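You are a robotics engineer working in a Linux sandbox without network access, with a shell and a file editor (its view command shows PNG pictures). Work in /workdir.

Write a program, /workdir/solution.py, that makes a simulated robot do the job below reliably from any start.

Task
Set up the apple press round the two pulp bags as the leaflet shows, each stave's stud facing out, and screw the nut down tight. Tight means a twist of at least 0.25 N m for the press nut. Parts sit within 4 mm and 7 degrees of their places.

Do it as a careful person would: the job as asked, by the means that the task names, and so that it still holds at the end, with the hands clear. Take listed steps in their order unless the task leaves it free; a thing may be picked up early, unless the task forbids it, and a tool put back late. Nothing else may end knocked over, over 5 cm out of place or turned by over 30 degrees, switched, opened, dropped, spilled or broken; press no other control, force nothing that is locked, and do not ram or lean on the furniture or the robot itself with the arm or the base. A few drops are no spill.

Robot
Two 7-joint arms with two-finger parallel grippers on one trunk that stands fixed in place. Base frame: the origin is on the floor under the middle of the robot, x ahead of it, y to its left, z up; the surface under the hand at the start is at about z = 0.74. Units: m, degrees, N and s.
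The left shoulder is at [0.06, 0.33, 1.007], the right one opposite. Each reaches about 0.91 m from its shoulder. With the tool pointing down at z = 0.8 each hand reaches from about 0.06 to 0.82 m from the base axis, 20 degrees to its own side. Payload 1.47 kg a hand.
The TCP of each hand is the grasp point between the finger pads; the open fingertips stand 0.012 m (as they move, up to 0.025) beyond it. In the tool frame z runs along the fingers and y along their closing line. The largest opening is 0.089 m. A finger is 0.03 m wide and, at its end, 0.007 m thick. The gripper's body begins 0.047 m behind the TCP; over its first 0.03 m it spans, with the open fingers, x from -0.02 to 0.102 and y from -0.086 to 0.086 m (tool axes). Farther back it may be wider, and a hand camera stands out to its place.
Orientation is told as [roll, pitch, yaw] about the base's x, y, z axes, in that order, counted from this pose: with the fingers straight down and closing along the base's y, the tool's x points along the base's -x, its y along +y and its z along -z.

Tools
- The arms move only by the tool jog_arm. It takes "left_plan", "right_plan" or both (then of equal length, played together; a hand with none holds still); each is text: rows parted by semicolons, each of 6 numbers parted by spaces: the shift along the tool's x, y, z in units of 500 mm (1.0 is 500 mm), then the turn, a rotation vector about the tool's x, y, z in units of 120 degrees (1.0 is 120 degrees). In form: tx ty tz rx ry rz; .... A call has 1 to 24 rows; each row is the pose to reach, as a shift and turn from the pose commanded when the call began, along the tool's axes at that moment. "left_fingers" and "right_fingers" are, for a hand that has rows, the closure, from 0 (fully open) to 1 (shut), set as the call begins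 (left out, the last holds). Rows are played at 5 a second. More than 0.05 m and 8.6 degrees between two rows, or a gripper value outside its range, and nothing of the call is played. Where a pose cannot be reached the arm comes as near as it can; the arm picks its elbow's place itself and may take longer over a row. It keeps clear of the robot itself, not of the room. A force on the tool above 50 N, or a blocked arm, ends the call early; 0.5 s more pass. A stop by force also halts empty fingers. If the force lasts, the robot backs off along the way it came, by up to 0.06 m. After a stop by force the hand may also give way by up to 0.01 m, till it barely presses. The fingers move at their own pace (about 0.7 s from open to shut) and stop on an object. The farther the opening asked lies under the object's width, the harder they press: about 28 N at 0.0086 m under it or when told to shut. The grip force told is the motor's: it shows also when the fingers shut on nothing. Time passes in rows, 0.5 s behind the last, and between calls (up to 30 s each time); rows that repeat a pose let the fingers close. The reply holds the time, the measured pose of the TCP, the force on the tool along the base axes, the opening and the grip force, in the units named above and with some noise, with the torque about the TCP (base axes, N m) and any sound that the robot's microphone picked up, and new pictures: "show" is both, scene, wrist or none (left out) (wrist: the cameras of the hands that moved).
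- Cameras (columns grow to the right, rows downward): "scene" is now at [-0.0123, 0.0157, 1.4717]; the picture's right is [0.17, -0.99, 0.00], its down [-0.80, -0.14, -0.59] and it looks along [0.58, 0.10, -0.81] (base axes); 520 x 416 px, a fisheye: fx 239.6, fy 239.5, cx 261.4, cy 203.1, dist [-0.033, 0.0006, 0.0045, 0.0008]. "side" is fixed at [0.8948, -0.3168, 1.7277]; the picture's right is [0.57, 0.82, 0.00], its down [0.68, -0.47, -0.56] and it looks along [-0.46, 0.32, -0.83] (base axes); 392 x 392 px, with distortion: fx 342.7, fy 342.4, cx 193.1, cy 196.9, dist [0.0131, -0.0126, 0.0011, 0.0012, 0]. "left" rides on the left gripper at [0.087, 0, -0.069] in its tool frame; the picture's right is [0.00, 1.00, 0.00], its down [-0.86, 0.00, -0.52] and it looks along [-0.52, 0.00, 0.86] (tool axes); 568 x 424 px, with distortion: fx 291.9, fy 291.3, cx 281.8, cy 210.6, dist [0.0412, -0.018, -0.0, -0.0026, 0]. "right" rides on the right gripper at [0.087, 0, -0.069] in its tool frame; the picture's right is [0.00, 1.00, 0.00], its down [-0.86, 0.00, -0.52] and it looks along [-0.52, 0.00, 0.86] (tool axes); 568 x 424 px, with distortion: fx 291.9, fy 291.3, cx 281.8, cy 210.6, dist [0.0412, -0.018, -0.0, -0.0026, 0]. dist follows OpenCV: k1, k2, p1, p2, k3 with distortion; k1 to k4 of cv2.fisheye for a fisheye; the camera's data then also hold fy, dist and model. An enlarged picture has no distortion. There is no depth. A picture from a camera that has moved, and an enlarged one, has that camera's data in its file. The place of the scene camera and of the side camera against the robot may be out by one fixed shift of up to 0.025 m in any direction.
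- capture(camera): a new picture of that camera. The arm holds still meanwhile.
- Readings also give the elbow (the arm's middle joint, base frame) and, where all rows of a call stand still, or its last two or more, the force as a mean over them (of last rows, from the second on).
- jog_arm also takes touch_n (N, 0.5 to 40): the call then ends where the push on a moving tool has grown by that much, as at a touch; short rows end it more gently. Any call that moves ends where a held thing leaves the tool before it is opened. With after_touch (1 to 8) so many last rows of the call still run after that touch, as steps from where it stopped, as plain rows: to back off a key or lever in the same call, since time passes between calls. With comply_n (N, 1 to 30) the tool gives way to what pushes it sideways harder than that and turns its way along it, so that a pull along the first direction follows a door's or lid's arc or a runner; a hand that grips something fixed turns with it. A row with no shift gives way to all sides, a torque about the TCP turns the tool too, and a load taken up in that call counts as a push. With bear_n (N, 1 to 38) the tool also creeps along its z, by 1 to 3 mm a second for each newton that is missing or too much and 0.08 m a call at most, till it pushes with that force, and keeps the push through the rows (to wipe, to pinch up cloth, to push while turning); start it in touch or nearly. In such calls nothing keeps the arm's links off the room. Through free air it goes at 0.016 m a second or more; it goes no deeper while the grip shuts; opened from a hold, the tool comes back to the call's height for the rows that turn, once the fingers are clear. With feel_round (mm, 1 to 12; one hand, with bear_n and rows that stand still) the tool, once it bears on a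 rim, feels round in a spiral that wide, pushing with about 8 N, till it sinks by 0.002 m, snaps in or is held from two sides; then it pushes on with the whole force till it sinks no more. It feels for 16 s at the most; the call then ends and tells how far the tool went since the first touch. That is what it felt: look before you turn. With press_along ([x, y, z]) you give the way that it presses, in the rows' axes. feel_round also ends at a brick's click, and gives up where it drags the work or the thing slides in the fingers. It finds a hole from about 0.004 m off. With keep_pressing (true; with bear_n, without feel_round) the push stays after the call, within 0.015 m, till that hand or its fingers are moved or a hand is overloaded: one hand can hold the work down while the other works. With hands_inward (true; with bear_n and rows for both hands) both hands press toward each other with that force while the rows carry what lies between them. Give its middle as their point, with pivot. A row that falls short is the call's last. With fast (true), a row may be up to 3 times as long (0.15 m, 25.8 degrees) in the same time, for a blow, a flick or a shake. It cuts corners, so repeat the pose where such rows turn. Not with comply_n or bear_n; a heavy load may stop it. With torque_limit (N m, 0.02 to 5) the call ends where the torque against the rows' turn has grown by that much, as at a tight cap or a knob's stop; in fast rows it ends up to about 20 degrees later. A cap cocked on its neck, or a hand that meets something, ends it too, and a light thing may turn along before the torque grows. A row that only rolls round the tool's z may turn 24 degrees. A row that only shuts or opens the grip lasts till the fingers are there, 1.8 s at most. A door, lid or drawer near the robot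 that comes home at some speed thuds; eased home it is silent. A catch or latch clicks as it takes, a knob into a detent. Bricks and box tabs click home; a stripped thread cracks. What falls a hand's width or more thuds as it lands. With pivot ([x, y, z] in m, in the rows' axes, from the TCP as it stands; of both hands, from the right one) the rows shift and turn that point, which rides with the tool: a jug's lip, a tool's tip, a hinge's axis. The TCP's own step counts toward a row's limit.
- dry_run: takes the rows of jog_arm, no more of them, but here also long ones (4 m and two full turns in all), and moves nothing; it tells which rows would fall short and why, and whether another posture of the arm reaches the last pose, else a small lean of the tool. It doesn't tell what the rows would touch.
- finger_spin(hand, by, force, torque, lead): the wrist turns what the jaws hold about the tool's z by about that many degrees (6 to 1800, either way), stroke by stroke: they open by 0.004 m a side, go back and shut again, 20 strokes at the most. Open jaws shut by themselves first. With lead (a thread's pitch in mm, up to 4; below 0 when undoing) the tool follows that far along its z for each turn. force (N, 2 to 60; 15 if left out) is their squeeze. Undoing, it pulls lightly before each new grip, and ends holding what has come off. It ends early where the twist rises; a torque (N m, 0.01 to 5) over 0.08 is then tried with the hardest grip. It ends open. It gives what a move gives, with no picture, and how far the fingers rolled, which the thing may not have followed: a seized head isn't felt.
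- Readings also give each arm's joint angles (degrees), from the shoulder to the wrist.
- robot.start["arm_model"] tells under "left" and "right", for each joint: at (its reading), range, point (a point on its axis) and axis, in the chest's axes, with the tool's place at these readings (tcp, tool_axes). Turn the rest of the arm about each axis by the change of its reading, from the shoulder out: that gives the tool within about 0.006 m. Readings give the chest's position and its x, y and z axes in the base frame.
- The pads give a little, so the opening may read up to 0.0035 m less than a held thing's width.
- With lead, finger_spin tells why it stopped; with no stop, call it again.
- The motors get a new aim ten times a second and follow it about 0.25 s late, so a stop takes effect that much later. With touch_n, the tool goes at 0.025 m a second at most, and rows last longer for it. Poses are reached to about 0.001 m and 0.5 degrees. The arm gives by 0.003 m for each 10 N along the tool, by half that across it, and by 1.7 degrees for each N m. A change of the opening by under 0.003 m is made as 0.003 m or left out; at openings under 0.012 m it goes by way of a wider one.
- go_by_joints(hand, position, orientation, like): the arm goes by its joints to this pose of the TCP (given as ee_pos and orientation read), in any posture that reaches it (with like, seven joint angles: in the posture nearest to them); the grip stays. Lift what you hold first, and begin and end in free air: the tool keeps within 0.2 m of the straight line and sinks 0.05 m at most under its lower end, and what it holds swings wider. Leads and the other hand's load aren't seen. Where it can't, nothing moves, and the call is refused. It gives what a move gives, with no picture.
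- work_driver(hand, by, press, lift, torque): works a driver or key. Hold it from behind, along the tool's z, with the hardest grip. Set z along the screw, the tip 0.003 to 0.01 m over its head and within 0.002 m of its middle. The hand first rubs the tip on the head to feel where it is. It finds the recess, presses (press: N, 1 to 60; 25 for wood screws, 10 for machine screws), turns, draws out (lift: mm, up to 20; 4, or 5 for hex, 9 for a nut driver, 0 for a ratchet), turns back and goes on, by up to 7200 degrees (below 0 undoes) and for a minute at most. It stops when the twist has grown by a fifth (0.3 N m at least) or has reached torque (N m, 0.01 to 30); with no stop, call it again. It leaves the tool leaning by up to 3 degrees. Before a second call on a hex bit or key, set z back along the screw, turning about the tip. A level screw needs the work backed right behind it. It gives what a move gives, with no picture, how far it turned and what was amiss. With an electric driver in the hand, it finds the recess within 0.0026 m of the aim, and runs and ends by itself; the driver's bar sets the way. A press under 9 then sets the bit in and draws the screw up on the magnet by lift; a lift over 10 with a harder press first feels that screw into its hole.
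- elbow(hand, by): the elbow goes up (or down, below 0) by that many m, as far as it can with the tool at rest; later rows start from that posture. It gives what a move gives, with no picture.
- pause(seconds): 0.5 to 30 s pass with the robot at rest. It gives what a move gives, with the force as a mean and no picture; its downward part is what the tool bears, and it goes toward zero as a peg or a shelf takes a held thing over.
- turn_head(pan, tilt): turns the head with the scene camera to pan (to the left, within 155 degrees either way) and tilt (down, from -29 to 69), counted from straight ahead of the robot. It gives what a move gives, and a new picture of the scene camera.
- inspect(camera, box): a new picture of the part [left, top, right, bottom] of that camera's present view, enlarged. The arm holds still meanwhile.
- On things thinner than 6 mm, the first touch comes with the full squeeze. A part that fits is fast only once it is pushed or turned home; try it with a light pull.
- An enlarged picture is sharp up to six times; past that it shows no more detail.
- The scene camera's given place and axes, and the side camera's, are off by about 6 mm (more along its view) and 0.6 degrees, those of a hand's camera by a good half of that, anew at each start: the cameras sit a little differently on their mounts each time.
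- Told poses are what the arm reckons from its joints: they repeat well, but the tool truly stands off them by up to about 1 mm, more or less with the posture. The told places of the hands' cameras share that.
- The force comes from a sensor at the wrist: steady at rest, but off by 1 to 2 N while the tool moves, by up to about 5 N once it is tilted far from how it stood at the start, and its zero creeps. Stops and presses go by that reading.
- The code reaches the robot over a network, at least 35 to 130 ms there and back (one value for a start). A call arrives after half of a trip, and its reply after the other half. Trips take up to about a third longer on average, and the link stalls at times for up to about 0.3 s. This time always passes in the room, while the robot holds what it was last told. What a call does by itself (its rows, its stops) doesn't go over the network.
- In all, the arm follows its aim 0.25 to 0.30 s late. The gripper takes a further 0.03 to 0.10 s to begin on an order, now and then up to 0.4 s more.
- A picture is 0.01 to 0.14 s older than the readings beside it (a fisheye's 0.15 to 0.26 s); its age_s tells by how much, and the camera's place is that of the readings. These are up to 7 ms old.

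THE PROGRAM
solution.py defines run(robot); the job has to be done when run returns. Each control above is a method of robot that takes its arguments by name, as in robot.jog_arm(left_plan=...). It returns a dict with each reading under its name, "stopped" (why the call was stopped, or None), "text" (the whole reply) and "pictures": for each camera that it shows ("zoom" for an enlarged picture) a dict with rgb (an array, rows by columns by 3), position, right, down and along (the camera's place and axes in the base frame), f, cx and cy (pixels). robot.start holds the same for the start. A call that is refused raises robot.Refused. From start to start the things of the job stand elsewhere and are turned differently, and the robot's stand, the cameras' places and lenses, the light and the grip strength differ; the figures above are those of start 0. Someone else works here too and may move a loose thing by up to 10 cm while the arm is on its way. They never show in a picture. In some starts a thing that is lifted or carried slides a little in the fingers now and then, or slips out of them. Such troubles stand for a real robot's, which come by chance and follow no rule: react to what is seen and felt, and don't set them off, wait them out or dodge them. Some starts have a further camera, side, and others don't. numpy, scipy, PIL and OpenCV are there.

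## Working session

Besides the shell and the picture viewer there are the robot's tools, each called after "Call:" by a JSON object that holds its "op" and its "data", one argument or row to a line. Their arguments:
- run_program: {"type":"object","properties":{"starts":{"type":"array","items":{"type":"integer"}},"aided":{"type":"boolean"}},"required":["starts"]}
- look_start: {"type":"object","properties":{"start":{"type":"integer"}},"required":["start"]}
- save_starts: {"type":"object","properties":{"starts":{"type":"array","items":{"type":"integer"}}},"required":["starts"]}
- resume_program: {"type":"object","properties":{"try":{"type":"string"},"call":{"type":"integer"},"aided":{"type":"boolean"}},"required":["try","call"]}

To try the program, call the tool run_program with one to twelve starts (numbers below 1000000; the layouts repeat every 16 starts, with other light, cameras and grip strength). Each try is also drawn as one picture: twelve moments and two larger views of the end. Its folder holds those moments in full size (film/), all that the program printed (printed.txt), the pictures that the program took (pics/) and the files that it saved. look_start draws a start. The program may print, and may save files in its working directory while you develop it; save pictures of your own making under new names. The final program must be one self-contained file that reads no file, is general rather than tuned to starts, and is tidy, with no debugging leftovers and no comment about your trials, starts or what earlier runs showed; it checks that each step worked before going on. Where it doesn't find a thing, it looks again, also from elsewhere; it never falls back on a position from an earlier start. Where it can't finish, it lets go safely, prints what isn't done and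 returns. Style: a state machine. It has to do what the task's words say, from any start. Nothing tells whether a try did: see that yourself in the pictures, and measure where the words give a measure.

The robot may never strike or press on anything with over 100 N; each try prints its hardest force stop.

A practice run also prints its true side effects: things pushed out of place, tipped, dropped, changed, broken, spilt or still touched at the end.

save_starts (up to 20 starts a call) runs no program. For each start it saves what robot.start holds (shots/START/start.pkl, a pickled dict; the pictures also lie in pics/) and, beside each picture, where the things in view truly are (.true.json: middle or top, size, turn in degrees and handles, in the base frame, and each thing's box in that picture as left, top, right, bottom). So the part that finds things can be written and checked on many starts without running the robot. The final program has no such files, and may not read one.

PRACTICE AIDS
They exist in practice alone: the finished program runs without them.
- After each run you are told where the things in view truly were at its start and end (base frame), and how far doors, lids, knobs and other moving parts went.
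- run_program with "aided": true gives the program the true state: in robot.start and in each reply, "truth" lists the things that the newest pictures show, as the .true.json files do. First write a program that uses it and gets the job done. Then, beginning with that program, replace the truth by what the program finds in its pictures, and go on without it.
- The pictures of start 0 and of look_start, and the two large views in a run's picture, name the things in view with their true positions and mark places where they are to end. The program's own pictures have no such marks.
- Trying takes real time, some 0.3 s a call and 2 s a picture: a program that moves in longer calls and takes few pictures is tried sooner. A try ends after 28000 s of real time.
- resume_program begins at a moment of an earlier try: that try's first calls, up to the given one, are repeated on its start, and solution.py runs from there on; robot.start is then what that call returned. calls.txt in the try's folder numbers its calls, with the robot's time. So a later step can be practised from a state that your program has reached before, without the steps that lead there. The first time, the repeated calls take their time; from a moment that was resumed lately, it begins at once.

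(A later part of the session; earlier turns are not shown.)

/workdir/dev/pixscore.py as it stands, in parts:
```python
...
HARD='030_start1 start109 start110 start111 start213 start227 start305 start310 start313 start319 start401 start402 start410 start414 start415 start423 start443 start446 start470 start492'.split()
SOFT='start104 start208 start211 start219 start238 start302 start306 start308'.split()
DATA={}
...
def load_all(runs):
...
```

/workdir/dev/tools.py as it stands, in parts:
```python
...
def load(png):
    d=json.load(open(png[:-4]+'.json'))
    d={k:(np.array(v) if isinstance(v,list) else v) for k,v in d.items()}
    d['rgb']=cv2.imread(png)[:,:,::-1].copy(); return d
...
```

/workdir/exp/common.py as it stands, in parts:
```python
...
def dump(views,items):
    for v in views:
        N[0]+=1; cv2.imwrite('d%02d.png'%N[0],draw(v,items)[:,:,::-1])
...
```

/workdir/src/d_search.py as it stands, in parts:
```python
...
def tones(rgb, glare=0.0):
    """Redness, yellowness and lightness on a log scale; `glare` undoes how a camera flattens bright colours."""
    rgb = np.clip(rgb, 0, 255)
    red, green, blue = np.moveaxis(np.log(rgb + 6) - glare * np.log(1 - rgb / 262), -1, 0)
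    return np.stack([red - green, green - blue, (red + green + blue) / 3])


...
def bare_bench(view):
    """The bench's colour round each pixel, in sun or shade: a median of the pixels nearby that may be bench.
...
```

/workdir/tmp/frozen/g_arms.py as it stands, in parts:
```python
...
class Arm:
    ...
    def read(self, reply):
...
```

```bash
cd /workdir && cat src/e_kinds.py src/f_bench.py
```

```text
# ---------------------------------------------------------------- the kinds of things

class Grasp:
    """A way to hold a part, from where the fingertips' middle goes (millimetres, in the part's frame).

    The fingers may stop short of that by up to `short`; `cost` tells how much other grasps are preferred.
    As they shut, they turn the part by `roll` about its z axis.
    """

    def __init__(self, tip, closing, way, width, short, cost, roll):
        self.width, self.short, self.cost, self.roll = width * MM, short * MM, cost, turn(Z, roll)
        self.pose = self.roll @ frame(np.multiply(tip, MM), closing, way) @ shift(0, 0, -fingertip(self.width))


def grasps(tip, closing, way, width, lean=0, short=0, cost=0.0, roll=0):
    """A grasp that leans about its closing line, with the hand either way round."""
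    way = turn(closing, lean)[:3, :3] @ way
    return [Grasp(tip, side * closing, way, width, short, cost + abs(lean) / 60, roll) for side in (1, -1)]


def stave_grasps():
    """By the faces at the top end, as a stave is set in; the same at the bottom end; and all other ways."""
    setting, reverse = (
        joined(*[grasps((0, side * aside, end * (56 - depth)), X, -end * Z, 10, side * end * lean,
                        cost=abs(lean - 21) / 40)
                 for side in (1, -1) for lean, depth, aside in ((21, 18, 4), (28, 17, 6), (16, 16, 0), (36, 11, 6))])
        for end in (1, -1))
    for grasp in setting + reverse:
        seen_end_on = inverse(grasp.pose)[0, 3] < 0
        grasp.cost += 1.2 * seen_end_on
    flat = joined(*[grasps((face * (6.5 - abs(lean) / 5), 0, z), Y, face * X, 30, lean, 6, abs(z + 4) / 25)
                    for face in (1, -1) for z in (-4, 4, -12, 12, -22, 22, -34, 34, -46, 46)
                    for lean in (0, 14, -14, 28, -28) if abs(z) < 40 or face * lean * z <= 0])
    on_edge = joined(*[grasps((0, edge * 8, z), X, edge * Y, 10, lean, 6, 0.3)
                       for edge in (1, -1) for z in (-4, -22, -40) for lean in (0, 25, -25)])
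    steep = joined(*[grasps((0, 0, z), Y, face * X, 30, lean, 0, 0.2 + abs(z + 8) / 25)
                     for face in (1, -1) for z in (-8, -24, -40, 30) for lean in (45, -45, 65, -65)])
    askew = joined(*[grasps((face * (4 - abs(lean) / 5), 0, z), Y, face * X, 30, lean, 3, 1 + abs(z + 4) / 25, roll)
                     for face in (1, -1) for z in (-4, 14, -22, 36, -40)
                     for lean in (0, 14, -14) for roll in (14, -14)])
    return setting, reverse, flat + on_edge + steep + askew


def bag_grasps():
    return joined(*[grasps((30, side * aside, 56), X, -Z, 38, -side * lean, cost=(aside - 24) / 10)
                    for side in (1, -1) for aside in (24, 26) for lean in (10, 22)])


def hoop_grasps():
    """By an ear, as near to the ring as can be: the hoop's weight all but turns it in the fingers."""
    return joined(*[grasps((0, side * out, 1.5 + abs(lean) / 4), X, -Z, 18, lean, 2, abs(lean) / 15)
                    for side in (1, -1) for lean, out in ((0, 89.3), (15, 91), (-15, 91))])


def plate_grasps():
    return joined(*[grasps((x, 0, z), Y, -Z, 68, lean, cost=cost) for x, z, lean, cost in (
        (19, 27, 12, 0), (19, 30, 0, 0.3), (16, 30, 12, 0.4), (17, 31, 24, 0.4), (17, 33, -12, 0.8))])


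def bridge_grasps():
    return joined(*[grasps((0, y, 7 + abs(lean) / 5), X, -Z, 40, lean, 6, abs(y) / 30)
                    for y in (0, 20, -20, 36, -36) for lean in (0, 20, -20)])


def corner_grasps(closings, width, short):
    """With the fingers' corners, the hand leaning well aside: to get a small part out from beside the press."""
    return joined(*[grasps(1.3 * Z + 15 * np.sign(lean) * place(turn(closing, lean), np.cross(Z, closing)),
                           closing, -Z, width, lean, short, 1)
                    for closing in closings for lean in (25, -25, 40, -40, 55, -55)])


def turns(step, span=360):
    return [turn(Z, a) for a in range(0, span, step)]


class Kind:
    """What all parts of one kind have in common.

    `rests` are the ways they may lie, `sure` is the quality of a fit that leaves no doubt, and
    `lookalikes` are small changes of pose that a fit may have missed. `seats` lists their places on the
    press, each in all its turns. A part is lined up at `entry` from its seat, in its own frame, and then
    goes straight down, held by one of the `setting` grasps; on its way it is measured at the `halts`
    over the entry. `slack` is the room to leave at each open finger, and `stances` are the ways to put
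    a part down. A part that stops less than `leeway` over its seat slips in by itself, and the fingers
    need no room for the last `drop` of the way. It is carried at `speed` at the most.
    """

    def __init__(self, name, shape, count, colour, rests, sure=0.6, lookalikes=(), seats=(), entry=(0, 0, 0),
                 setting=(), other=(), slack=(4.5, 3, 2), stances=(np.eye(4),), leeway=4, drop=0, halts=(0,),
                 speed=np.inf):
        self.name, self.shape, self.count, self.colour, self.rests = name, shape, count, colour, rests
        self.sure, self.lookalikes, self.seats, self.entry = sure, lookalikes, seats, np.multiply(entry, MM)
        self.setting, self.grasps, self.slack = setting, [*setting, *other], np.multiply(slack, MM)
        self.stances, self.leeway, self.drop = stances, leeway * MM, drop * MM
        self.halts, self.speed = np.multiply(halts, MM), speed


def seats_at(height, *groups):
    return [[raised(T, height * MM) for T in group] for group in groups]


STAVE_RESTS = [Rest(BOARD, 180, 7.5, turn(Y, 90), height * MM) for height in (3, 16)] + [
    Rest(BOARD, 360, 7.5 if slope < 40 else 15, turn(Y, 90 - slope), 2 * MM) for slope in (10, 20, 32, 48, 70)] + [
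    Rest(BOARD, 180, 15), Rest(BOARD, 180, 7.5, turn(X, 90))]
STAVE_ROLLS = [shift(x * MM, 0, 0) for x in (-9, 9)] + [turn(Z, a) for a in (-25, 25, 90)]
STAVE_TWINS = [np.eye(4), turn(X, 180), turn(Y, 180), turn(Z, 180)]
STAVE_TOPS, STAVE_BOTTOMS, STAVE_SIDES = stave_grasps()
HALVES = [turn(Z, 90)], [turn(Z, -90)]

BASES = Kind('press base', PRESS, 1, RED, (), lookalikes=turns(6, 36))
LEAFLETS = Kind('leaflet', LEAFLET, 1, WHITE, [Rest(LEAFLET, 90, 2, before=30 * MM)], 0.55,
                [shift(x * MM, y * MM, 0) for x in (-10, 0, 10) for y in (-45, -30, -15, 0, 15, 30, 45)])
RACKS = Kind('rack', RACK, 2, PALE + 0.6 * WOOD, [Rest(RACK, 180, 4, above=20 * MM)],
             lookalikes=[shift(0, y * MM, 0) for y in (-48, -20, -10, 10, 20, 48)]
             + [shift(x * MM, 0, 0) for x in (-16, -8, 8, 16)])
TRAYS = Kind('tray', TRAY, 1, WHITE, [Rest(TRAY, 180, 6, above=6 * MM)], 0.58,
             [turn(Z, 90)] + [shift(*by * MM, 0) for by in circle(10, 6)])
BAGS = Kind('bag', BAG, 2, PALE + 0.8 * WOOD, [Rest(BAG, 360, 8, height=2 * MM, above=68 * MM)], 0.5,
            [shift(x * MM, 0, 0) @ T for x in (-8, 8) for T in turns(360)] + [shift(0.058, 0, 0) @ turn(Z, 180)],
            seats_at(36, *HALVES), (12, 0, 26), bag_grasps(), slack=(6, 4))
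STAVES = Kind('stave', STAVE, 10, WOOD, STAVE_RESTS, 0.62,
              [shift(0, 0, z * MM) for z in (-18, -9, 9, 18)],
              seats_at(92, *[[turn(Z, a) @ shift(SOCKET_RADIUS, 0, 0)] for a in SOCKET_ANGLES]), (22, 0, 28),
              STAVE_TOPS, STAVE_BOTTOMS + STAVE_SIDES, stances=[turn(Y, a) for a in range(0, 360, 90)], leeway=11)
HOOPS = Kind('hoop', HOOP, 1, GREY, [Rest(HOOP, 180, 6)], 0.55, turns(10, 180), seats_at(123, turns(180)),
             (0, 0, 45), hoop_grasps(), leeway=8, halts=(90, 0), speed=0.06)
PLATES = Kind('half plate', PLATE, 2, WOOD, [Rest(PLATE, 360, 10)], 0.6, [shift(0.06, 0, 0) @ turn(Z, 180)],
              seats_at(116, *HALVES), (14, 0, 42), plate_grasps())
BRIDGES = Kind('bridge', BRIDGE, 1, PALE + 0.5 * WOOD, [Rest(BRIDGE, 180, 7.5)], 0.6, (),
               seats_at(158, turns(180)), (0, 0, 62), bridge_grasps())
WASHERS = Kind('washer', WASHER, 1, WHITE, [Rest(WASHER, 1, 1)], 0.55, (), seats_at(182, turns(30)), (0, 0, 38),
               joined(*[grasps((0, 0, 1.3), T[:3, 0], -Z, 36, short=2) for T in turns(20, 180)]),
               corner_grasps([T[:3, 0] for T in turns(30, 180)], 36, 1), leeway=13, drop=6)
NUTS = Kind('nut', NUT, 1, RED, [Rest(NUT, 180, 12)], 0.55, turns(30, 180), seats_at(203, turns(30)),
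            (0, 0, 17), grasps((0, 0, 4), X, -Z, 30, short=6) + grasps((0, 0, 6), Y, -Z, 58, short=4, cost=1),
            corner_grasps([X], 30, 6) + corner_grasps([Y], 58, 2))
KINDS = BASES, LEAFLETS, RACKS, BAGS, TRAYS, BRIDGES, HOOPS, WASHERS, NUTS, PLATES, STAVES

# The leaflet's steps: a kind of part, and the seats to fill with it.
STEPS = [(BAGS, (0, 1)), (STAVES, range(5)), (STAVES, range(5, 10)), (HOOPS, (0,)), (PLATES, (0, 1)),
         (BRIDGES, (0,)), (WASHERS, (0,)), (NUTS, (0,))]


# ---------------------------------------------------------------- what is known of the bench

MARGINS = 0.12, 0.04, -0.08
NUDGES = level(np.vstack([circle(9, 6), circle(16, 6, 30)]), 0) * MM
BRASS = 0.38
STUD_PROBES = STUD + MM * np.vstack([level(circle(radius, 6), x)[:, [2, 0, 1]]
                                     for x in (-1.5, 0, 1.5, 2.5) for radius in (1, 2.4)])


class Setback(Exception):
    """A step did not work out."""


class Part:
    """A thing on the bench, in a hand or in its seat."""

    def __init__(self, kind, T):
        self.kind, self.shape, self.pose = kind, kind.shape, T
        self.seat, self.stud_seen = None, False

    @property
    def middle(self):
        return place(self.pose, self.shape.middle)

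    @property
    def body(self):
        return self.shape, self.pose


def overlaps(shape, T, others):
    """Whether a good bit of the shape would lie inside other things."""
    core = place(T, shape.core)
    return sum((other.distance(place(inverse(U), core)) < 0).sum() for other, U in others) > 0.1 * len(core)


def sunk_in(solids, T, others):
    """How deep solids would lie in the bench or in other things."""
    return -gap(solids, T, others, min(0, place(T, solids.corners)[:, 2].min() - TABLE))


def stud_mark(T, views, blockers):
    """How much like brass the spot for a stave's stud looks; not a number if it is out of sight."""
    marks = []
    for view in views:
        points = place(T, STUD_PROBES)
        points = points[view.shows(points, 3, [*blockers, (BOARD, T)])]
        if len(points) >= 12:
            red, yellow, _ = relative_tones(view, sample(view.smooth, view.project(points)[0][None]))
            marks.append(np.percentile(yellow - 1.2 * red, 60))
    return np.median(marks) if marks else np.nan


def find_stud(stave, views, blockers, resting=True):
    """Turns a stave's pose so that its stud is where the views show it, or else where it is likeliest.

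    A stave that rests on its stud has that end a little higher.
    """
    twins = np.array([stave.pose @ twin for twin in STAVE_TWINS])
    marks = np.array([stud_mark(T, views, blockers) for T in twins])
    odds = 4 * twins[:, 2, 2] - twins[:, 2, 0] if resting and not stave.stud_seen else np.array([3, 0, 1, 2])
    limit = np.fmax.reduce(marks - 0.2, initial=BRASS)
    best = np.argmax(odds + 20 * (marks > limit) - 20 * (marks < limit))
    stave.stud_seen = (marks > limit).sum() == 1 or (stave.stud_seen and best == 0)
    stave.pose = twins[best]


def has_slid(before, fit, view):
    """Whether a stave that is seen edge-on shows its ends or its stud elsewhere than they were taken to be."""
    foot = np.linalg.norm(place(fit.pose - before, -STAVE_HALF * Z))
    return foot > 3.5 * MM or fit.found[0] < 0.75 * fit.due[0] or stud_mark(fit.pose, [view], ()) < BRASS


class Bench:
    """The parts found so far."""

    def __init__(self):
        self.press = Part(BASES, on_table(0.5, 0, 0))
        self.parts, self.vacated = [self.press], []

    def of(self, kind):
        return [part for part in self.parts if part.kind is kind]

    def loose(self, kind):
        return [part for part in self.of(kind) if part.seat is None]

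    def seated(self, kind):
        return [part for part in self.of(kind) if part.seat is not None]

    def is_on_press(self, point):
        return np.linalg.norm((point - self.press.pose[:3, 3])[:2]) < 0.1 and point[2] > TABLE + PRESS_FLOOR

    def strays(self):
        """The parts that are on the press but not in a seat."""
        return [part for part in self.parts if part.seat is None and part.kind.grasps and self.is_on_press(part.middle)]

    def missing(self, kind):
        return kind.count - len(self.of(kind))

    def bodies(self, *spare):
        return [part.body for part in self.parts if part not in spare]

    def neighbours(self, parts):
        """The loose parts of other kinds that lie near any of these."""
        return [other for other in self.parts if other.seat is None and other.kind.grasps and other not in parts
                and gap(*other.body, [part.body for part in parts], 0.04) < 0.04]

    def move_press(self, T):
        """Takes a new pose for the press, and for all that sits on it."""
        change, self.press.pose = T @ inverse(self.press.pose), T
        for part in self.parts:
            if part.seat is not None:
                part.pose = change @ part.pose

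    def fit(self, kind, guesses, views, *spare):
        """The best fit of a resting part from any of the guesses, tried against its lookalikes.

        Height and tilt are fitted only where they are open, and from more than one view.
        """
        middle = place(guesses[0], kind.shape.middle)
        views = best_views(views, middle, 6) or views
        free = len(views) > 1 and (kind is STAVES or bool(kind.grasps) and self.is_on_press(middle))
        allowed = spread(8, 6, 6, 6, 10, 12) if free else spread(6, 6, 1, 0.3, 0.3, 8)
        lookalikes = [*kind.lookalikes, *(STAVE_ROLLS if free and kind is STAVES else ())]
        blockers, racks = self.bodies(*spare), [rack.body for rack in self.of(RACKS) if kind.grasps]

        def best(poses):
            fits = [Fit(kind.shape, T, views, allowed, (6, 4, 2.5, 1.5), blockers, own=free) for T in poses]
            for fit in fits:
                fit.cover = coverage(kind.shape, fit.pose, kind.colour, views, blockers, racks)
                if kind.grasps and fit.quality > 0.5 * kind.sure:
                    fit.cover *= np.clip(2 - sunk_in(kind.rests[0].shape, fit.pose, blockers) / (3.5 * MM), 0, 1)
            return favouring(fits[0], fits[1:], 0.05 * (len(views) == 1))
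        fit, merit = best(guesses), 0
        while lookalikes and fit.quality > 0.5 * kind.sure and fit.merit > merit + 0.05:
            fit, merit = best([fit.pose] + [fit.pose @ change for change in lookalikes]), fit.merit
        if kind is STAVES:
            fit.pose = raised(fit.pose, sunk_in(BOARD, fit.pose, ()))
        return fit

    def fit_on_spindle(self, nut, views):
        """The best fit of the nut at any height and turn on the spindle's thread."""
        guesses = [raised(self.press.pose, height * MM) @ T for height in (190, 196, 202) for T in turns(20, 180)]
        fits = [Fit(NUT, T, views, spread(2, 2, 3, 1, 1, 10), blockers=self.bodies(nut)) for T in guesses]
        fit = max(fits, key=lambda fit: fit.quality)
        fit.cover = coverage(NUT, fit.pose, RED, views, self.bodies(nut))
        return fit

    def search(self, kind, guesses, views, effort):
        """Adds what the views show of the missing parts of a kind. More effort tries more, and asks less."""
        fits = []
        for poses in guesses:
            taken = [(kind.shape, fit.pose) for fit in fits if fit.convinces(kind.sure + MARGINS[0])]
            if len(taken) < self.missing(kind) + 1 and not overlaps(kind.shape, poses[0], taken):
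                nudged = [shift(by) @ poses[0] for by in NUDGES[:6 * effort]]
                fits.append(self.fit(kind, poses[:4 + 4 * effort] + nudged, views))
        for fit in sorted(fits, key=lambda fit: -fit.merit):
            good = fit.convinces(kind.sure + MARGINS[effort])
            if good and self.missing(kind) and not overlaps(kind.shape, fit.pose, self.bodies()):
                self.parts.append(Part(kind, fit.pose))
                if kind is STAVES:
                    find_stud(self.parts[-1], views, self.bodies(self.parts[-1]))

    def find_press(self, views):
        """Looks for the press base where it was, then all over; its sockets leave ten turns, its spout tells which."""
        before = self.press.pose
        fit = self.fit(BASES, [before], views, self.press)
        if not fit.convinces(BASES.sure):
            space = Space(views, (0.25, -0.45), (0.85, 0.45), RED, ())
            bowl, round_it = np.vstack([circle(radius, 48) for radius in (80, 95)]), circle(110, 64)
            likeness = space.likeness(level(bowl, 45) * MM, level(round_it, 50) * MM)
            spot = space.low[:2] + CELL * np.array(np.unravel_index(likeness.argmax(), likeness.shape))
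            self.move_press(on_table(*spot, heading(before)))
            guesses = [on_table(*spot + by * MM, yaw) for by in (0, *circle(8, 6)) for yaw in (-12, 0, 12)]
            fit = self.fit(BASES, guesses, views, self.press)
        if not fit.convinces(0.45):
            self.move_press(before)
            raise Setback('the press base is not in sight')
        self.move_press(max((fit.pose @ T for T in turns(36)), key=lambda T: coverage(SPOUT, T, RED, views, ())))

    def press_as_shown(self, view, hands=()):
        """The press's pose as a near view shows it; None if that shows it to have been moved."""
        fit = press_fit(self.press.pose, view, self.bodies(self.press) + list(hands))
        if fit.quality > BASES.sure:
            return fit.pose
        return self.press.pose if fit.count < 60 else None

    def is_seated(self, part, views):
        """Whether the views show a part near enough to its seat. The thin hoop has to fit closely."""
        fit = Fit(part.shape, part.pose, views, spread(3, 3, 3, 3, 3, 5), blockers=self.bodies(part))
        return (fit.quality > part.kind.sure + (0.05 if part.kind is HOOPS else -0.1)
                and apart(fit.pose, part.pose)[1] < 5.5
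                and np.linalg.norm(place(fit.pose, part.shape.middle) - part.middle) < 3.5 * MM)

    def lean(self, stave, views):
        """How far the top of a seated stave stands out beyond its place; None if the views show it to be gone."""
        foot = shift(0, 0, -STAVE_HALF)
        fits = [Fit(STAVE, stave.pose @ foot @ turn(Y, angle) @ inverse(foot), views, spread(1, 1, 0.5, 0.5, 1, 1),
                    (2.5, 1.5, 1), self.bodies(stave)) for angle in (0, -3, -5, 3, 5)]
        fit = favouring(fits[0], fits[1:], 0.08)
        if fit.count > 40 and coverage(STAVE, fit.pose, WOOD, views, self.bodies(stave)) < 0.4:
            return None
        return place(inverse(stave.pose) @ fit.pose, STAVE_HALF * Z)[0]

    def refit(self, part, views, margin):
        """Measures a resting part again; tells whether it is still about where it was."""
        fit = self.fit(part.kind, [part.pose], views, part) if part.seat is None else self.fit_on_spindle(part, views)
        if not fit.convinces(part.kind.sure + margin):
            return False
        part.pose = fit.pose
        if part.kind is STAVES:
            find_stud(part, views, self.bodies(part))
        return True

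    def survey(self, views, low, high):
        """Measures the loose things that the views show again, and searches an area for those that are missing.

        Things that don't fit beyond doubt are searched for anew. What is only in the way is never forgotten.
        """
        def is_shown(part):
            outline = place(part.pose, part.shape.points[::5])
            return sum(view.shows(outline, 20, self.bodies(part)).mean() > 0.5 for view in views) >= 2
        doubtful = [part for part in self.parts if part.seat is None and part.kind is not BASES
                    and is_shown(part) and not self.refit(part, views, MARGINS[0])]
        self.parts = [part for part in self.parts if part not in doubtful]
        for effort, kind in itertools.product(range(len(MARGINS)), KINDS):
            if self.missing(kind):
                likely = Space(views, low, high, kind.colour, self.parts).guesses(kind.rests)
                guesses = [[part.pose] for part in doubtful if part.kind is kind]
                guesses += itertools.islice(likely, 2 * self.missing(kind) + 2 + 4 * effort)
                self.search(kind, guesses, views, effort)
        for part in doubtful:
            if not part.kind.grasps and self.missing(part.kind) and not overlaps(*part.body, self.bodies()):
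                self.parts.append(part)

    def spans(self, spots):
        """Which spots lie among the things that stand on the bench, and so on its top."""
        hull = ConvexHull([part.middle[:2] for part in self.parts] + self.vacated).equations
        return (spots @ hull[:, :2].T + hull[:, 2]).max(-1) < 0
```

```bash
cd /workdir && cat tmp/t7.py dev/pixscore.py tmp/t4.py dev/bench.py dev/benchall.sh dev/ed.py; diff src/d_search.py dev/src_before_tidy/d_search.py | grep '^>' | head -60
```

```text
exec(open('/workdir/dev/pixscore.py').read().replace("v.t=tones(v.smooth)-v.camera.table_tone; v.rgb=None; del v.__dict__['smooth'];","t=v.camera.table_tone; v.camera.bench_colour=np.float32(np.exp(t[2] - (t[0] - t[1]) / 3 + np.array([t[0], 0, -t[1]])) - 6);"))
load_all(HARD+SOFT); t=time.time()
score(colours,'new'); print(time.time()-t)
exec(open('/workdir/dev/pix.py').read())
HARD='030_start1 start109 start110 start111 start213 start227 start305 start310 start313 start319 start401 start402 start410 start414 start415 start423 start443 start446 start470 start492'.split()
SOFT='start104 start208 start211 start219 start238 start302 start306 start308'.split()
DATA={}
def ramp(x,a,b): return np.clip((x-a)/(b-a),0,1)
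def classes(t):
    red,yellow,light=np.moveaxis(t,-1,0)
    wood = ramp(yellow, 0.06, 0.16) * ramp(red - 0.45 * yellow, -0.16, -0.09) * ramp(red - yellow, 0.2, 0.05)
    pale = ramp(light, 0.1, 0.4) * ramp(red, 0.0, -0.07) * ramp(yellow - red, 0.02, 0.08)
    white = ramp(light, -0.3, 0.0) * ramp(red + yellow, -0.08, -0.16)
    grey = ramp(red + yellow, -0.08, -0.22) * ramp(light, 0.2, 0.0)
    return np.dstack([wood, pale, ramp(red - yellow, 0.15, 0.4), white, grey])
def load_all(runs):
    for run in runs:
        names,vs=pix(run)
        for v in vs:
            v.t=tones(v.smooth)-v.camera.table_tone; v.rgb=None; del v.__dict__['smooth']; v.idx={}
            for k in np.unique(v.lab[v.lab>1]):
                m=v.lab==k
                if m.sum()>40: v.idx[k-2]=np.flatnonzero(m),np.flatnonzero((cv2.dilate(np.uint8(m),np.ones((21,21)))>0)&(v.lab==1))
            v.bench=np.flatnonzero(v.lab==1)[::7]
        DATA[run]=names,vs
def score(fn,label):
    res=collections.defaultdict(list); false=[]
    for run,(names,vs) in DATA.items():
        acc=collections.defaultdict(list); fb=[]
        for v in vs:
            c=np.float32(fn(v)); c[...,4]=cv2.morphologyEx(c[...,4],cv2.MORPH_TOPHAT,np.ones((int(v.f/12),)*2)); c=c.reshape(-1,5)
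            fb.append(c[v.bench])
            for k,(a,b) in v.idx.items():
                col=KN[names[k]].colour; acc[k].append(((c[a]@col).mean(),(c[b]@col).mean() if len(b)>20 else 0))
        for k,x in acc.items():
            i,o=np.mean(x,0); res[names[k]].append((i*i*(1-o),run[-3:]))
        false.append(np.vstack(fb).mean(0))
    print('==',label,'false mean',np.mean(false,0)*100,'max',np.max(false,0)*100)
    for n in ('stave','half plate','bag','bridge','washer','nut','hoop','rack','tray'):
        r=sorted(res[n]); print(f'   {n[:6]:6} mean {np.mean([x for x,_ in r]):.2f}',' '.join(f'{x*100:.0f}:{s}' for x,s in r[:7]))
def near(v,size=.12,rlim=.1,ylim=.22,cell=.006):
    k=cell*v.f/(v.pose[2,3]-TABLE); small=cv2.resize(v.t,None,fx=1/k,fy=1/k,interpolation=cv2.INTER_AREA)
    red,yellow,light=np.moveaxis(small,-1,0)
    bench=(abs(red-.3*yellow)<rlim)&(abs(yellow)<ylim)&(abs(light-3*yellow)<.45)
    fill=np.resize([0,255,0,255,128,0,255],bench.shape)[...,None]
    m=cv2.medianBlur(np.uint8(np.where(bench[...,None],np.clip(128+small*[400,400,100],0,255),fill)),int(size/cell)|1)
    return cv2.resize((np.float32(m)-128)/np.float32([400,400,100]),v.size.tolist())
exec(open('/workdir/dev/pixscore.py').read())
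ims=[]
for run,kind in (('start313','bag'),('start313','bridge'),('start109','rack'),('start470','rack'),('start213','bag')):
    names,vs=pix(run)
    for v in vs: t=v.camera.table_tone; v.camera.bench_colour=np.float32(np.exp(t[2] - (t[0] - t[1]) / 3 + np.array([t[0], 0, -t[1]])) - 6); v.c=np.float32(colours(v))
    sc={k:np.mean([(v.c[v.lab==2+k]@KN[kind].colour).mean() for v in vs if (v.lab==2+k).sum()>40]) for k,n in enumerate(names) if n==kind}
    k=min(sc,key=sc.get); row=sorted(vs,key=lambda v:-(v.lab==2+k).sum())[:4]
    for v in row:
        if not (v.lab==2+k).any(): ims+=[np.zeros((170,170,3),np.uint8)]*2; continue
        c=np.argwhere(v.lab==2+k).mean(0)[::-1]
        for im in (v.rgb,np.uint8(255*v.c[...,[0,1,3]])):
            ims.append(cv2.getRectSubPix(im,(170,170),(float(c[0]),float(c[1]))))
save('a',grid(ims,8))
"""bench.py RUN...: detection on recorded first surveys (recalibrated, cached)"""
exec(open('/workdir/dev/cal.py').read())
NM={'pulp bag':'bag','press hoop':'hoop','bridge block':'bridge'}
def load_survey(run,fresh=False):
    job,vs=load_cal(run); tr=_tr(run); R=tr['replies']
    cams=[a.camera for a in job.arms]; f=f'/workdir/tmp/cal_{run}.pkl'
    if fresh or not os.path.exists(f):
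        press,q=calibrate(job.bench.press.pose,vs)
        pickle.dump((press,q,[c.mount for c in cams]),open(f,'wb'))
    press,q,mounts=pickle.load(open(f,'rb'))
    for c,m in zip(cams,mounts): c.mount=m
    wide=[v for v in vs if abs(v.f-v.camera.f)<1]
    for c in cams: c.learn_colours([v for v in wide if v.camera is c])
    st=int(run.split('start')[1])
    return press,wide,truth(st)
def detect(run):
    press,wide,th=load_survey(run)
    b=Bench(); b.press.pose=press; mid=b.press.pose[:3,3]+.03*X; t0=time.process_time()
    b.survey(wide,mid[:2]-[.38,.7],mid[:2]+[.38,.7])
    return b,wide,th,time.process_time()-t0
if __name__=='__main__':
    def note(*a): pass
    for run in sys.argv[1:]:
        b,wide,th,cpu=detect(run); out=[]
        for k in KINDS[1:]:
            if b.missing(k): out.append(f'MISSING {k.name} {b.missing(k)}')
        qs=[]
        for p in b.parts[1:]:
            f=Fit(p.shape,p.pose,best_views(wide,p.middle,6),spread(1,1,1,.5,.5,.5),(1.5,1),b.bodies(p)); c=coverage(p.shape,p.pose,p.kind.colour,best_views(wide,p.middle,6),b.bodies(p))
            ts=[t for t in th if NM.get(t['name'],t['name'])==p.kind.name]
            if ts:
                d=min(np.linalg.norm(np.array(t['centre'])-p.middle) for t in ts)
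                if d>.008: out.append(f'OFF {p.kind.name} {(p.middle*1000).round()} {d*1000:.0f}')
            if f.quality<.7 or c<.5: qs.append(f'{p.kind.name[:4]} {f.quality*100:.0f}/{c*100:.0f}')
        print(run[:3],run[9:],f'{cpu:.0f}s',*out,'|',*qs,flush=True)
        pickle.dump([(p.kind.name,p.pose) for p in b.parts],open(f'/workdir/tmp/found_{run}.pkl','wb'))
#!/bin/bash
cd /workdir; export OMP_NUM_THREADS=1
ls runs | grep "${1:-^032\|^030\|^029\|^014}" | xargs -P 2 -n 3 python3 dev/bench.py 2>&1 | sort
def sub(f,a,b,n=1):
    s=open(f).read(); assert s.count(a)==n,(f,a,s.count(a)); open(f,'w').write(s.replace(a,b))
def between(f,a,b,new):
    s=open(f).read(); i=s.index(a); j=s.index(b,i); open(f,'w').write(s[:i]+new+s[j:])
GEO,MOD,VIEW,SEARCH,K,B,A,P,J=['/workdir/src/'+n+'.py' for n in 'a_geometry b_models c_views d_search e_kinds f_bench g_arms h_plans i_job'.split()]
D,M='/workdir/dev/dev_run.py','/workdir/dev/mock.py'
> def tones(rgb):
>     """Redness, yellowness and lightness on a log scale."""
>     red, green, blue = np.moveaxis(np.log(np.maximum(rgb, 0) + 6), -1, 0)
>     return np.stack([red - green, green - blue, (red + green + blue) / 3], -1)
> def table_tone(views):
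>     """The commonest colour on the bench as these views show it."""
>     found = np.vstack([tones(sample(v.smooth, v.project(spots[v.shows(spots)])[0][None])[0]) for v in views])
>     tone = np.median(found, 0)
>         tone = np.median(found[np.linalg.norm((found - tone)[:, :2], axis=1) < within], 0)
>     return tone.astype(np.float32)
>     red, yellow, light = np.moveaxis(tones(view.smooth) - view.camera.table_tone, -1, 0)
>     wood = ramp(yellow, 0.06, 0.16) * ramp(red - 0.45 * yellow, -0.16, -0.09) * ramp(red - yellow, 0.2, 0.05)
```

```bash
cd /workdir && cat dev/pix.py && cat > tmp/t8.py <<'E'
exec(open('/workdir/dev/pixscore.py').read().replace("v.t=tones(v.smooth)-v.camera.table_tone; v.rgb=None; del v.__dict__['smooth'];","t=v.camera.table_tone; v.camera.bench_colour=np.float32(np.exp(t[2] - (t[0] - t[1]) / 3 + np.array([t[0], 0, -t[1]])) - 6);"))
np.set_printoptions(precision=2,suppress=True,linewidth=200)
load_all(HARD+SOFT)
OUT={}
for run,(names,vs) in DATA.items():
    acc=collections.defaultdict(list); fb=[]
    for v in vs:
        b=bare_bench(v); t=np.concatenate([tones(v.smooth)-tones(b),tones(v.smooth,.2)-tones(b,.2)]).reshape(6,-1).T
        fb.append(t[v.bench[::3]])
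        for k,(a,o) in v.idx.items():
            if names[k] in('bag','bridge','rack','tray','stave','half plate','washer'): acc[k].append((t[a[::1+len(a)//600]],t[o[::1+len(o)//600]]))
        del v.__dict__['smooth']
    OUT[run]=names,dict(acc),np.vstack(fb)
    print(run,end=' ')
    for k,x in acc.items():
        if names[k] in('bag','bridge','rack'): print(names[k][:3],np.median(np.vstack([a for a,o in x]),0)[:3],end=' ')
    print()
pickle.dump(OUT,open('/workdir/tmp/pale.pkl','wb'))
E
time python3 tmp/t8.py
```

```text
exec(open('/workdir/dev/lib.py').read())
import os
np.set_printoptions(precision=2,suppress=True,linewidth=200)
KN={k.name:k for k in KINDS}
class Cam: pass
def pix(run):
    names,out=pickle.load(open(glob.glob(f'/workdir/tmp/pix/*{run}.pkl')[0],'rb')); vs=[]
    for rgb,f,c,tool,mount,tone,lab in out:
        cam=Cam(); cam.mount,cam.table_tone,cam.f=mount,tone,f
        v=View(dict(rgb=rgb,f=f,cx=c[0],cy=c[1]),cam,tool,.0889); v.lab=lab; vs.append(v)
    return names,vs
RUNS=open('/workdir/tmp/surveys.txt').read().split()
030_start1 rac [0.06 0.24 0.07] rac [0.   0.14 0.  ] bag [-0.09  0.11  0.68] bag [-0.09  0.12  0.7 ] bri [-0.1   0.05  0.58] 
start109 rac [ 0.02  0.07 -0.22] bag [-0.15 -0.03  0.47] bri [-0.12 -0.02  0.44] rac [-0.06  0.04  0.19] bag [-0.12 -0.    0.4 ] 
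start110 rac [-0.03  0.11  0.25] rac [-0.01  0.1   0.13] bag [-0.12  0.03  0.63] bag [-0.13  0.01  0.67] bri [-0.11  0.02  0.66] 
start111 rac [0.01 0.18 0.26] rac [-0.01  0.14  0.18] bag [-0.15  0.03  0.68] bag [-0.15  0.05  0.67] bri [-0.15 -0.    0.69] 
start213 rac [-0.05  0.09  0.27] bag [-0.12  0.    0.56] bag [-0.13 -0.01  0.53] bri [-0.1   0.02  0.41] rac [-0.04  0.12  0.38] 
start227 rac [-0.01  0.18  0.37] rac [-0.01  0.15  0.37] bag [-0.05  0.18  0.69] bri [-0.06  0.09  0.65] bag [-0.05  0.17  0.55] 
start305 rac [-0.02  0.18  0.4 ] rac [0.01 0.19 0.3 ] bag [-0.11  0.05  0.77] bag [-0.12  0.05  0.95] bri [-0.06  0.12  0.75] 
start310 rac [0.02 0.15 0.18] rac [0.04 0.19 0.24] bag [-0.11  0.07  0.94] bag [-0.09  0.1   0.98] bri [-0.06  0.13  0.78] 
start313 rac [-0.04  0.11  0.22] rac [-0.04  0.1   0.14] bri [-0.12 -0.02  0.47] bag [-0.08  0.08  0.19] bag [-0.08  0.05  0.13] 
start319 rac [-0.03  0.13  0.29] rac [0.   0.16 0.21] bag [-0.1   0.1   0.67] bag [-0.11  0.1   0.76] bri [-0.11  0.03  0.75] 
start401 rac [-0.07  0.1   0.31] rac [-0.03  0.13  0.35] bag [-0.11  0.06  0.52] bag [-0.14  0.02  0.52] bri [-0.15 -0.04  0.47] 
start402 rac [0.02 0.2  0.2 ] rac [-0.02  0.12  0.21] bag [-0.1   0.11  0.77] bag [-0.1   0.1   0.79] bri [-0.08  0.08  0.69] 
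start410 rac [-0.01  0.2   0.38] rac [0.02 0.19 0.27] bag [-0.06  0.15  0.72] bag [-0.07  0.14  0.87] bri [-0.04  0.15  0.72] 
start414 rac [0.02 0.18 0.19] rac [-0.01  0.12  0.06] bag [-0.1   0.1   0.75] bag [-0.09  0.16  0.81] bri [-0.13  0.02  0.71] 
start415 rac [-0.05  0.14  0.33] rac [-0.02  0.12  0.01] bag [-0.13  0.06  0.61] bag [-0.13  0.07  0.61] bri [-0.15 -0.01  0.62] 
start423 rac [-0.05  0.11  0.28] bag [-0.07  0.18  0.64] bri [-0.14  0.03  0.63] rac [-0.03  0.15  0.3 ] bag [-0.09  0.11  0.48] 
start443 rac [-0.06  0.1   0.33] rac [-0.03  0.1   0.17] bag [-0.21  0.03  0.62] bri [-0.16  0.02  0.56] bag [-0.15  0.09  0.47] 
start446 rac [-0.02  0.14  0.21] rac [-0.03  0.07  0.05] bag [-0.08  0.14  0.67] bag [-0.09  0.16  0.72] bri [-0.13  0.02  0.62] 
start470 rac [-0.04  0.04  0.14] rac [-0.05  0.06  0.14] bag [-0.12  0.06  0.43] bag [-0.13  0.03  0.45] bri [-0.14 -0.05  0.47] 
start492 rac [-0.05  0.12  0.24] rac [-0.05  0.11  0.21] bag [-0.11  0.07  0.48] bag [-0.08  0.13  0.53] bri [-0.14 -0.01  0.47] 
start104 rac [0.01 0.19 0.22] rac [0.   0.17 0.15] bag [-0.07  0.16  0.42] bag [-0.1   0.12  0.55] bri [-0.11  0.07  0.66] 
start208 rac [0.01 0.22 0.28] rac [0.01 0.2  0.18] bag [-0.09  0.12  0.51] bag [-0.07  0.12  0.41] bri [-0.1   0.04  0.63] 
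start211 rac [0.03 0.2  0.22] rac [-0.01  0.16  0.35] bag [-0.07  0.16  0.61] bri [-0.1   0.08  0.68] bag [-0.06  0.17  0.5 ] 
start219 rac [-0.    0.19  0.18] rac [-0.03  0.15  0.19] bag [-0.08  0.15  0.37] bri [-0.11  0.04  0.58] bag [-0.1   0.11  0.48] 
start238 rac [0.01 0.2  0.32] rac [0.01 0.17 0.28] bag [-0.05  0.15  0.49] bag [-0.04  0.16  0.37] bri [-0.07  0.1   0.7 ] 
start302 rac [-0.03  0.15  0.37] rac [-0.02  0.14  0.26] bag [-0.08  0.12  0.53] bag [-0.05  0.15  0.33] bri [-0.1   0.04  0.64] 
start306 rac [0.02 0.2  0.3 ] rac [-0.    0.17  0.26] bag [-0.02  0.2   0.56] bag [-0.03  0.19  0.43] bri [-0.11  0.07  0.71] 
start308 rac [0.01 0.18 0.23] bag [-0.06  0.17  0.42] bri [-0.07  0.12  0.6 ] rac [-0.    0.15  0.23] bag [-0.07  0.17  0.54] 
real	0m8.344s
user	0m6.946s
sys	0m1.563s
```

```bash
cd /workdir && cat > tmp/t9.py <<'E'
import pickle,numpy as np,collections
OUT=pickle.load(open('/workdir/tmp/pale.pkl','rb'))
def ramp(x,a,b): return np.clip((x-a)/(b-a),0,1)
def wood(t):
    red,yellow=t[:,3],t[:,4]
    return ramp(yellow + 0.6 * red, 0.115, 0.215) * ramp(red - 0.45 * yellow, -0.25, -0.15)* ramp(red - yellow, 0.35, 0.2)
W={'bag':.8,'rack':.6,'bridge':.5}
def score(fn,label):
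    res=collections.defaultdict(list); false=[]
    for run,(names,acc,fb) in OUT.items():
        false.append(fn(fb).mean())
        for k,x in acc.items():
            n=names[k]; w=W.get(n,0)
            i,o=np.mean([(np.minimum(fn(a)+w*wood(a),1).mean(),np.minimum(fn(b)+w*wood(b),1).mean() if len(b)>20 else 0) for a,b in x],0)
            res[n].append((i*i*(1-o) if w else -i,run[-3:]))
    print('==',label,f'false {np.mean(false)*100:.1f} max {np.max(false)*100:.1f}',*[f'{n}:{-np.mean([x for x,_ in res[n]]):.2f}' for n in('tray','stave','half plate','washer')])
    for n in W:
        r=sorted(res[n]); print(f'   {n[:6]:6} mean {np.mean([x for x,_ in r]):.2f}',' '.join(f'{x*100:.0f}:{s}' for x,s in r[:7]))
def mk(l=(.1,.4),r=(0,-.07),g=(.02,.08),k=0):
    def f(t):
        red,yellow,light=t[:,k:k+3].T
        return ramp(light,*l)*ramp(red,*r)*ramp(yellow-red,*g)
    return f
if __name__=='__main__':
  score(mk(),'now')
  for kw in (dict(l=(-.2,.1)),dict(l=(-.3,0),g=(.04,.1)),dict(l=(-.3,0),g=(.04,.1),r=(.03,-.03)),dict(l=(-.3,0),g=(.06,.12),r=(.03,-.03),k=3),dict(l=(-.1,.2),g=(.04,.1),r=(.03,-.03),k=3),dict(l=(-.1,.2),g=(.04,.1),r=(.0,-.06),k=3)):
    score(mk(**kw),str(kw))
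E
time python3 tmp/t9.py
```

```text
== now false 1.0 max 3.9 tray:0.37 stave:0.03 half plate:0.02 washer:0.04
   bag    mean 0.72 17:313 37:313 47:213 51:410 54:213 54:109 58:109
   rack   mean 0.44 14:109 19:470 27:109 27:446 27:446 30:470 31:313
   bridge mean 0.68 41:313 46:213 55:219 56:109 57:310 58:410 61:308
== {'l': (-0.2, 0.1)} false 1.9 max 5.3 tray:0.40 stave:0.04 half plate:0.03 washer:0.05
   bag    mean 0.77 45:313 50:213 52:410 58:213 60:310 62:110 65:109
   rack   mean 0.48 19:109 27:470 31:446 33:109 34:446 38:110 39:310
   bridge mean 0.70 43:313 57:219 57:310 59:410 62:109 62:308 64:423
== {'l': (-0.3, 0), 'g': (0.04, 0.1)} false 0.9 max 3.5 tray:0.23 stave:0.03 half plate:0.03 washer:0.01
   bag    mean 0.73 39:313 42:213 48:213 49:410 53:110 53:310 55:109
   rack   mean 0.47 14:109 21:470 30:109 31:446 32:446 35:110 37:470
   bridge mean 0.67 31:313 50:470 50:109 57:219 57:310 58:213 59:410
== {'l': (-0.3, 0), 'g': (0.04, 0.1), 'r': (0.03, -0.03)} false 1.4 max 4.5 tray:0.24 stave:0.08 half plate:0.07 washer:0.01
   bag    mean 0.76 44:213 44:313 48:213 51:410 55:110 55:310 56:109
   rack   mean 0.56 15:109 24:470 32:109 37:446 37:446 41:110 43:470
   bridge mean 0.70 31:313 50:470 53:109 60:401 61:310 61:219 64:213
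== {'l': (-0.3, 0), 'g': (0.06, 0.12), 'r': (0.03, -0.03), 'k': 3} false 0.6 max 3.6 tray:0.25 stave:0.01 half plate:0.00 washer:0.02
   bag    mean 0.76 47:109 48:423 48:302 56:313 56:302 56:423 56:410
   rack   mean 0.45 8:109 19:470 21:109 29:213 31:446 32:470 32:446
   bridge mean 0.59 29:109 37:302 40:423 45:470 46:414 48:313 49:219
== {'l': (-0.1, 0.2), 'g': (0.04, 0.1), 'r': (0.03, -0.03), 'k': 3} false 1.3 max 5.3 tray:0.40 stave:0.01 half plate:0.00 washer:0.04
   bag    mean 0.76 48:423 49:302 50:313 51:109 56:423 58:302 58:410
   rack   mean 0.44 9:109 20:470 22:109 29:470 29:446 30:213 30:446
   bridge mean 0.59 35:109 37:302 39:423 46:414 48:219 49:213 50:443
== {'l': (-0.1, 0.2), 'g': (0.04, 0.1), 'r': (0.0, -0.06), 'k': 3} false 0.9 max 4.0 tray:0.39 stave:0.01 half plate:0.00 washer:0.04
   bag    mean 0.71 39:302 42:423 45:109 46:302 48:313 51:423 54:410
   rack   mean 0.33 8:109 16:470 16:109 19:213 22:470 22:446 23:446
   bridge mean 0.47 29:414 31:109 32:302 32:402 34:423 36:213 37:492
real	0m2.474s
user	0m2.504s
sys	0m0.053s
```

```bash
cd /workdir && cat > tmp/t10.py <<'E'
from t9 import *
for kw in (dict(l=(-.25,.05),r=(.02,-.04)),dict(l=(-.25,.05),r=(.03,-.03),g=(.025,.085)),dict(l=(-.2,.1),r=(.02,-.05)),dict(l=(-.2,.1),r=(.02,-.05),g=(.01,.07))):
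    score(mk(**kw),str(kw))
E
cd tmp && python3 t10.py
```

```text
== {'l': (-0.25, 0.05), 'r': (0.02, -0.04)} false 3.3 max 7.1 tray:0.41 stave:0.07 half plate:0.06 washer:0.05
   bag    mean 0.79 52:313 52:213 54:410 58:213 61:310 64:110 65:109
   rack   mean 0.54 20:109 30:470 34:109 36:446 40:446 44:110 44:310
   bridge mean 0.71 43:313 59:219 60:310 63:410 64:109 65:308 65:470
== {'l': (-0.25, 0.05), 'r': (0.03, -0.03), 'g': (0.025, 0.085)} false 2.9 max 6.6 tray:0.36 stave:0.08 half plate:0.07 washer:0.04
   bag    mean 0.79 50:313 51:213 53:410 55:213 60:310 62:110 63:109
   rack   mean 0.57 19:109 29:470 34:109 37:446 40:446 45:110 46:470
   bridge mean 0.71 40:313 60:219 60:310 62:109 62:470 64:410 65:308
== {'l': (-0.2, 0.1), 'r': (0.02, -0.05)} false 2.9 max 6.6 tray:0.40 stave:0.06 half plate:0.05 washer:0.05
   bag    mean 0.79 48:313 52:213 54:410 58:213 61:310 63:110 65:109
   rack   mean 0.53 19:109 29:470 34:109 34:446 37:446 42:110 43:470
   bridge mean 0.71 43:313 58:219 59:310 63:410 64:109 64:308 65:470
== {'l': (-0.2, 0.1), 'r': (0.02, -0.05), 'g': (0.01, 0.07)} false 4.4 max 8.2 tray:0.49 stave:0.06 half plate:0.05 washer:0.09
   bag    mean 0.80 53:313 55:213 57:410 63:213 64:310 67:110 69:109
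   rack   mean 0.53 22:109 32:470 34:446 35:109 38:446 43:415 43:310
   bridge mean 0.71 47:313 58:219 59:310 62:410 64:308 65:423 67:104
```

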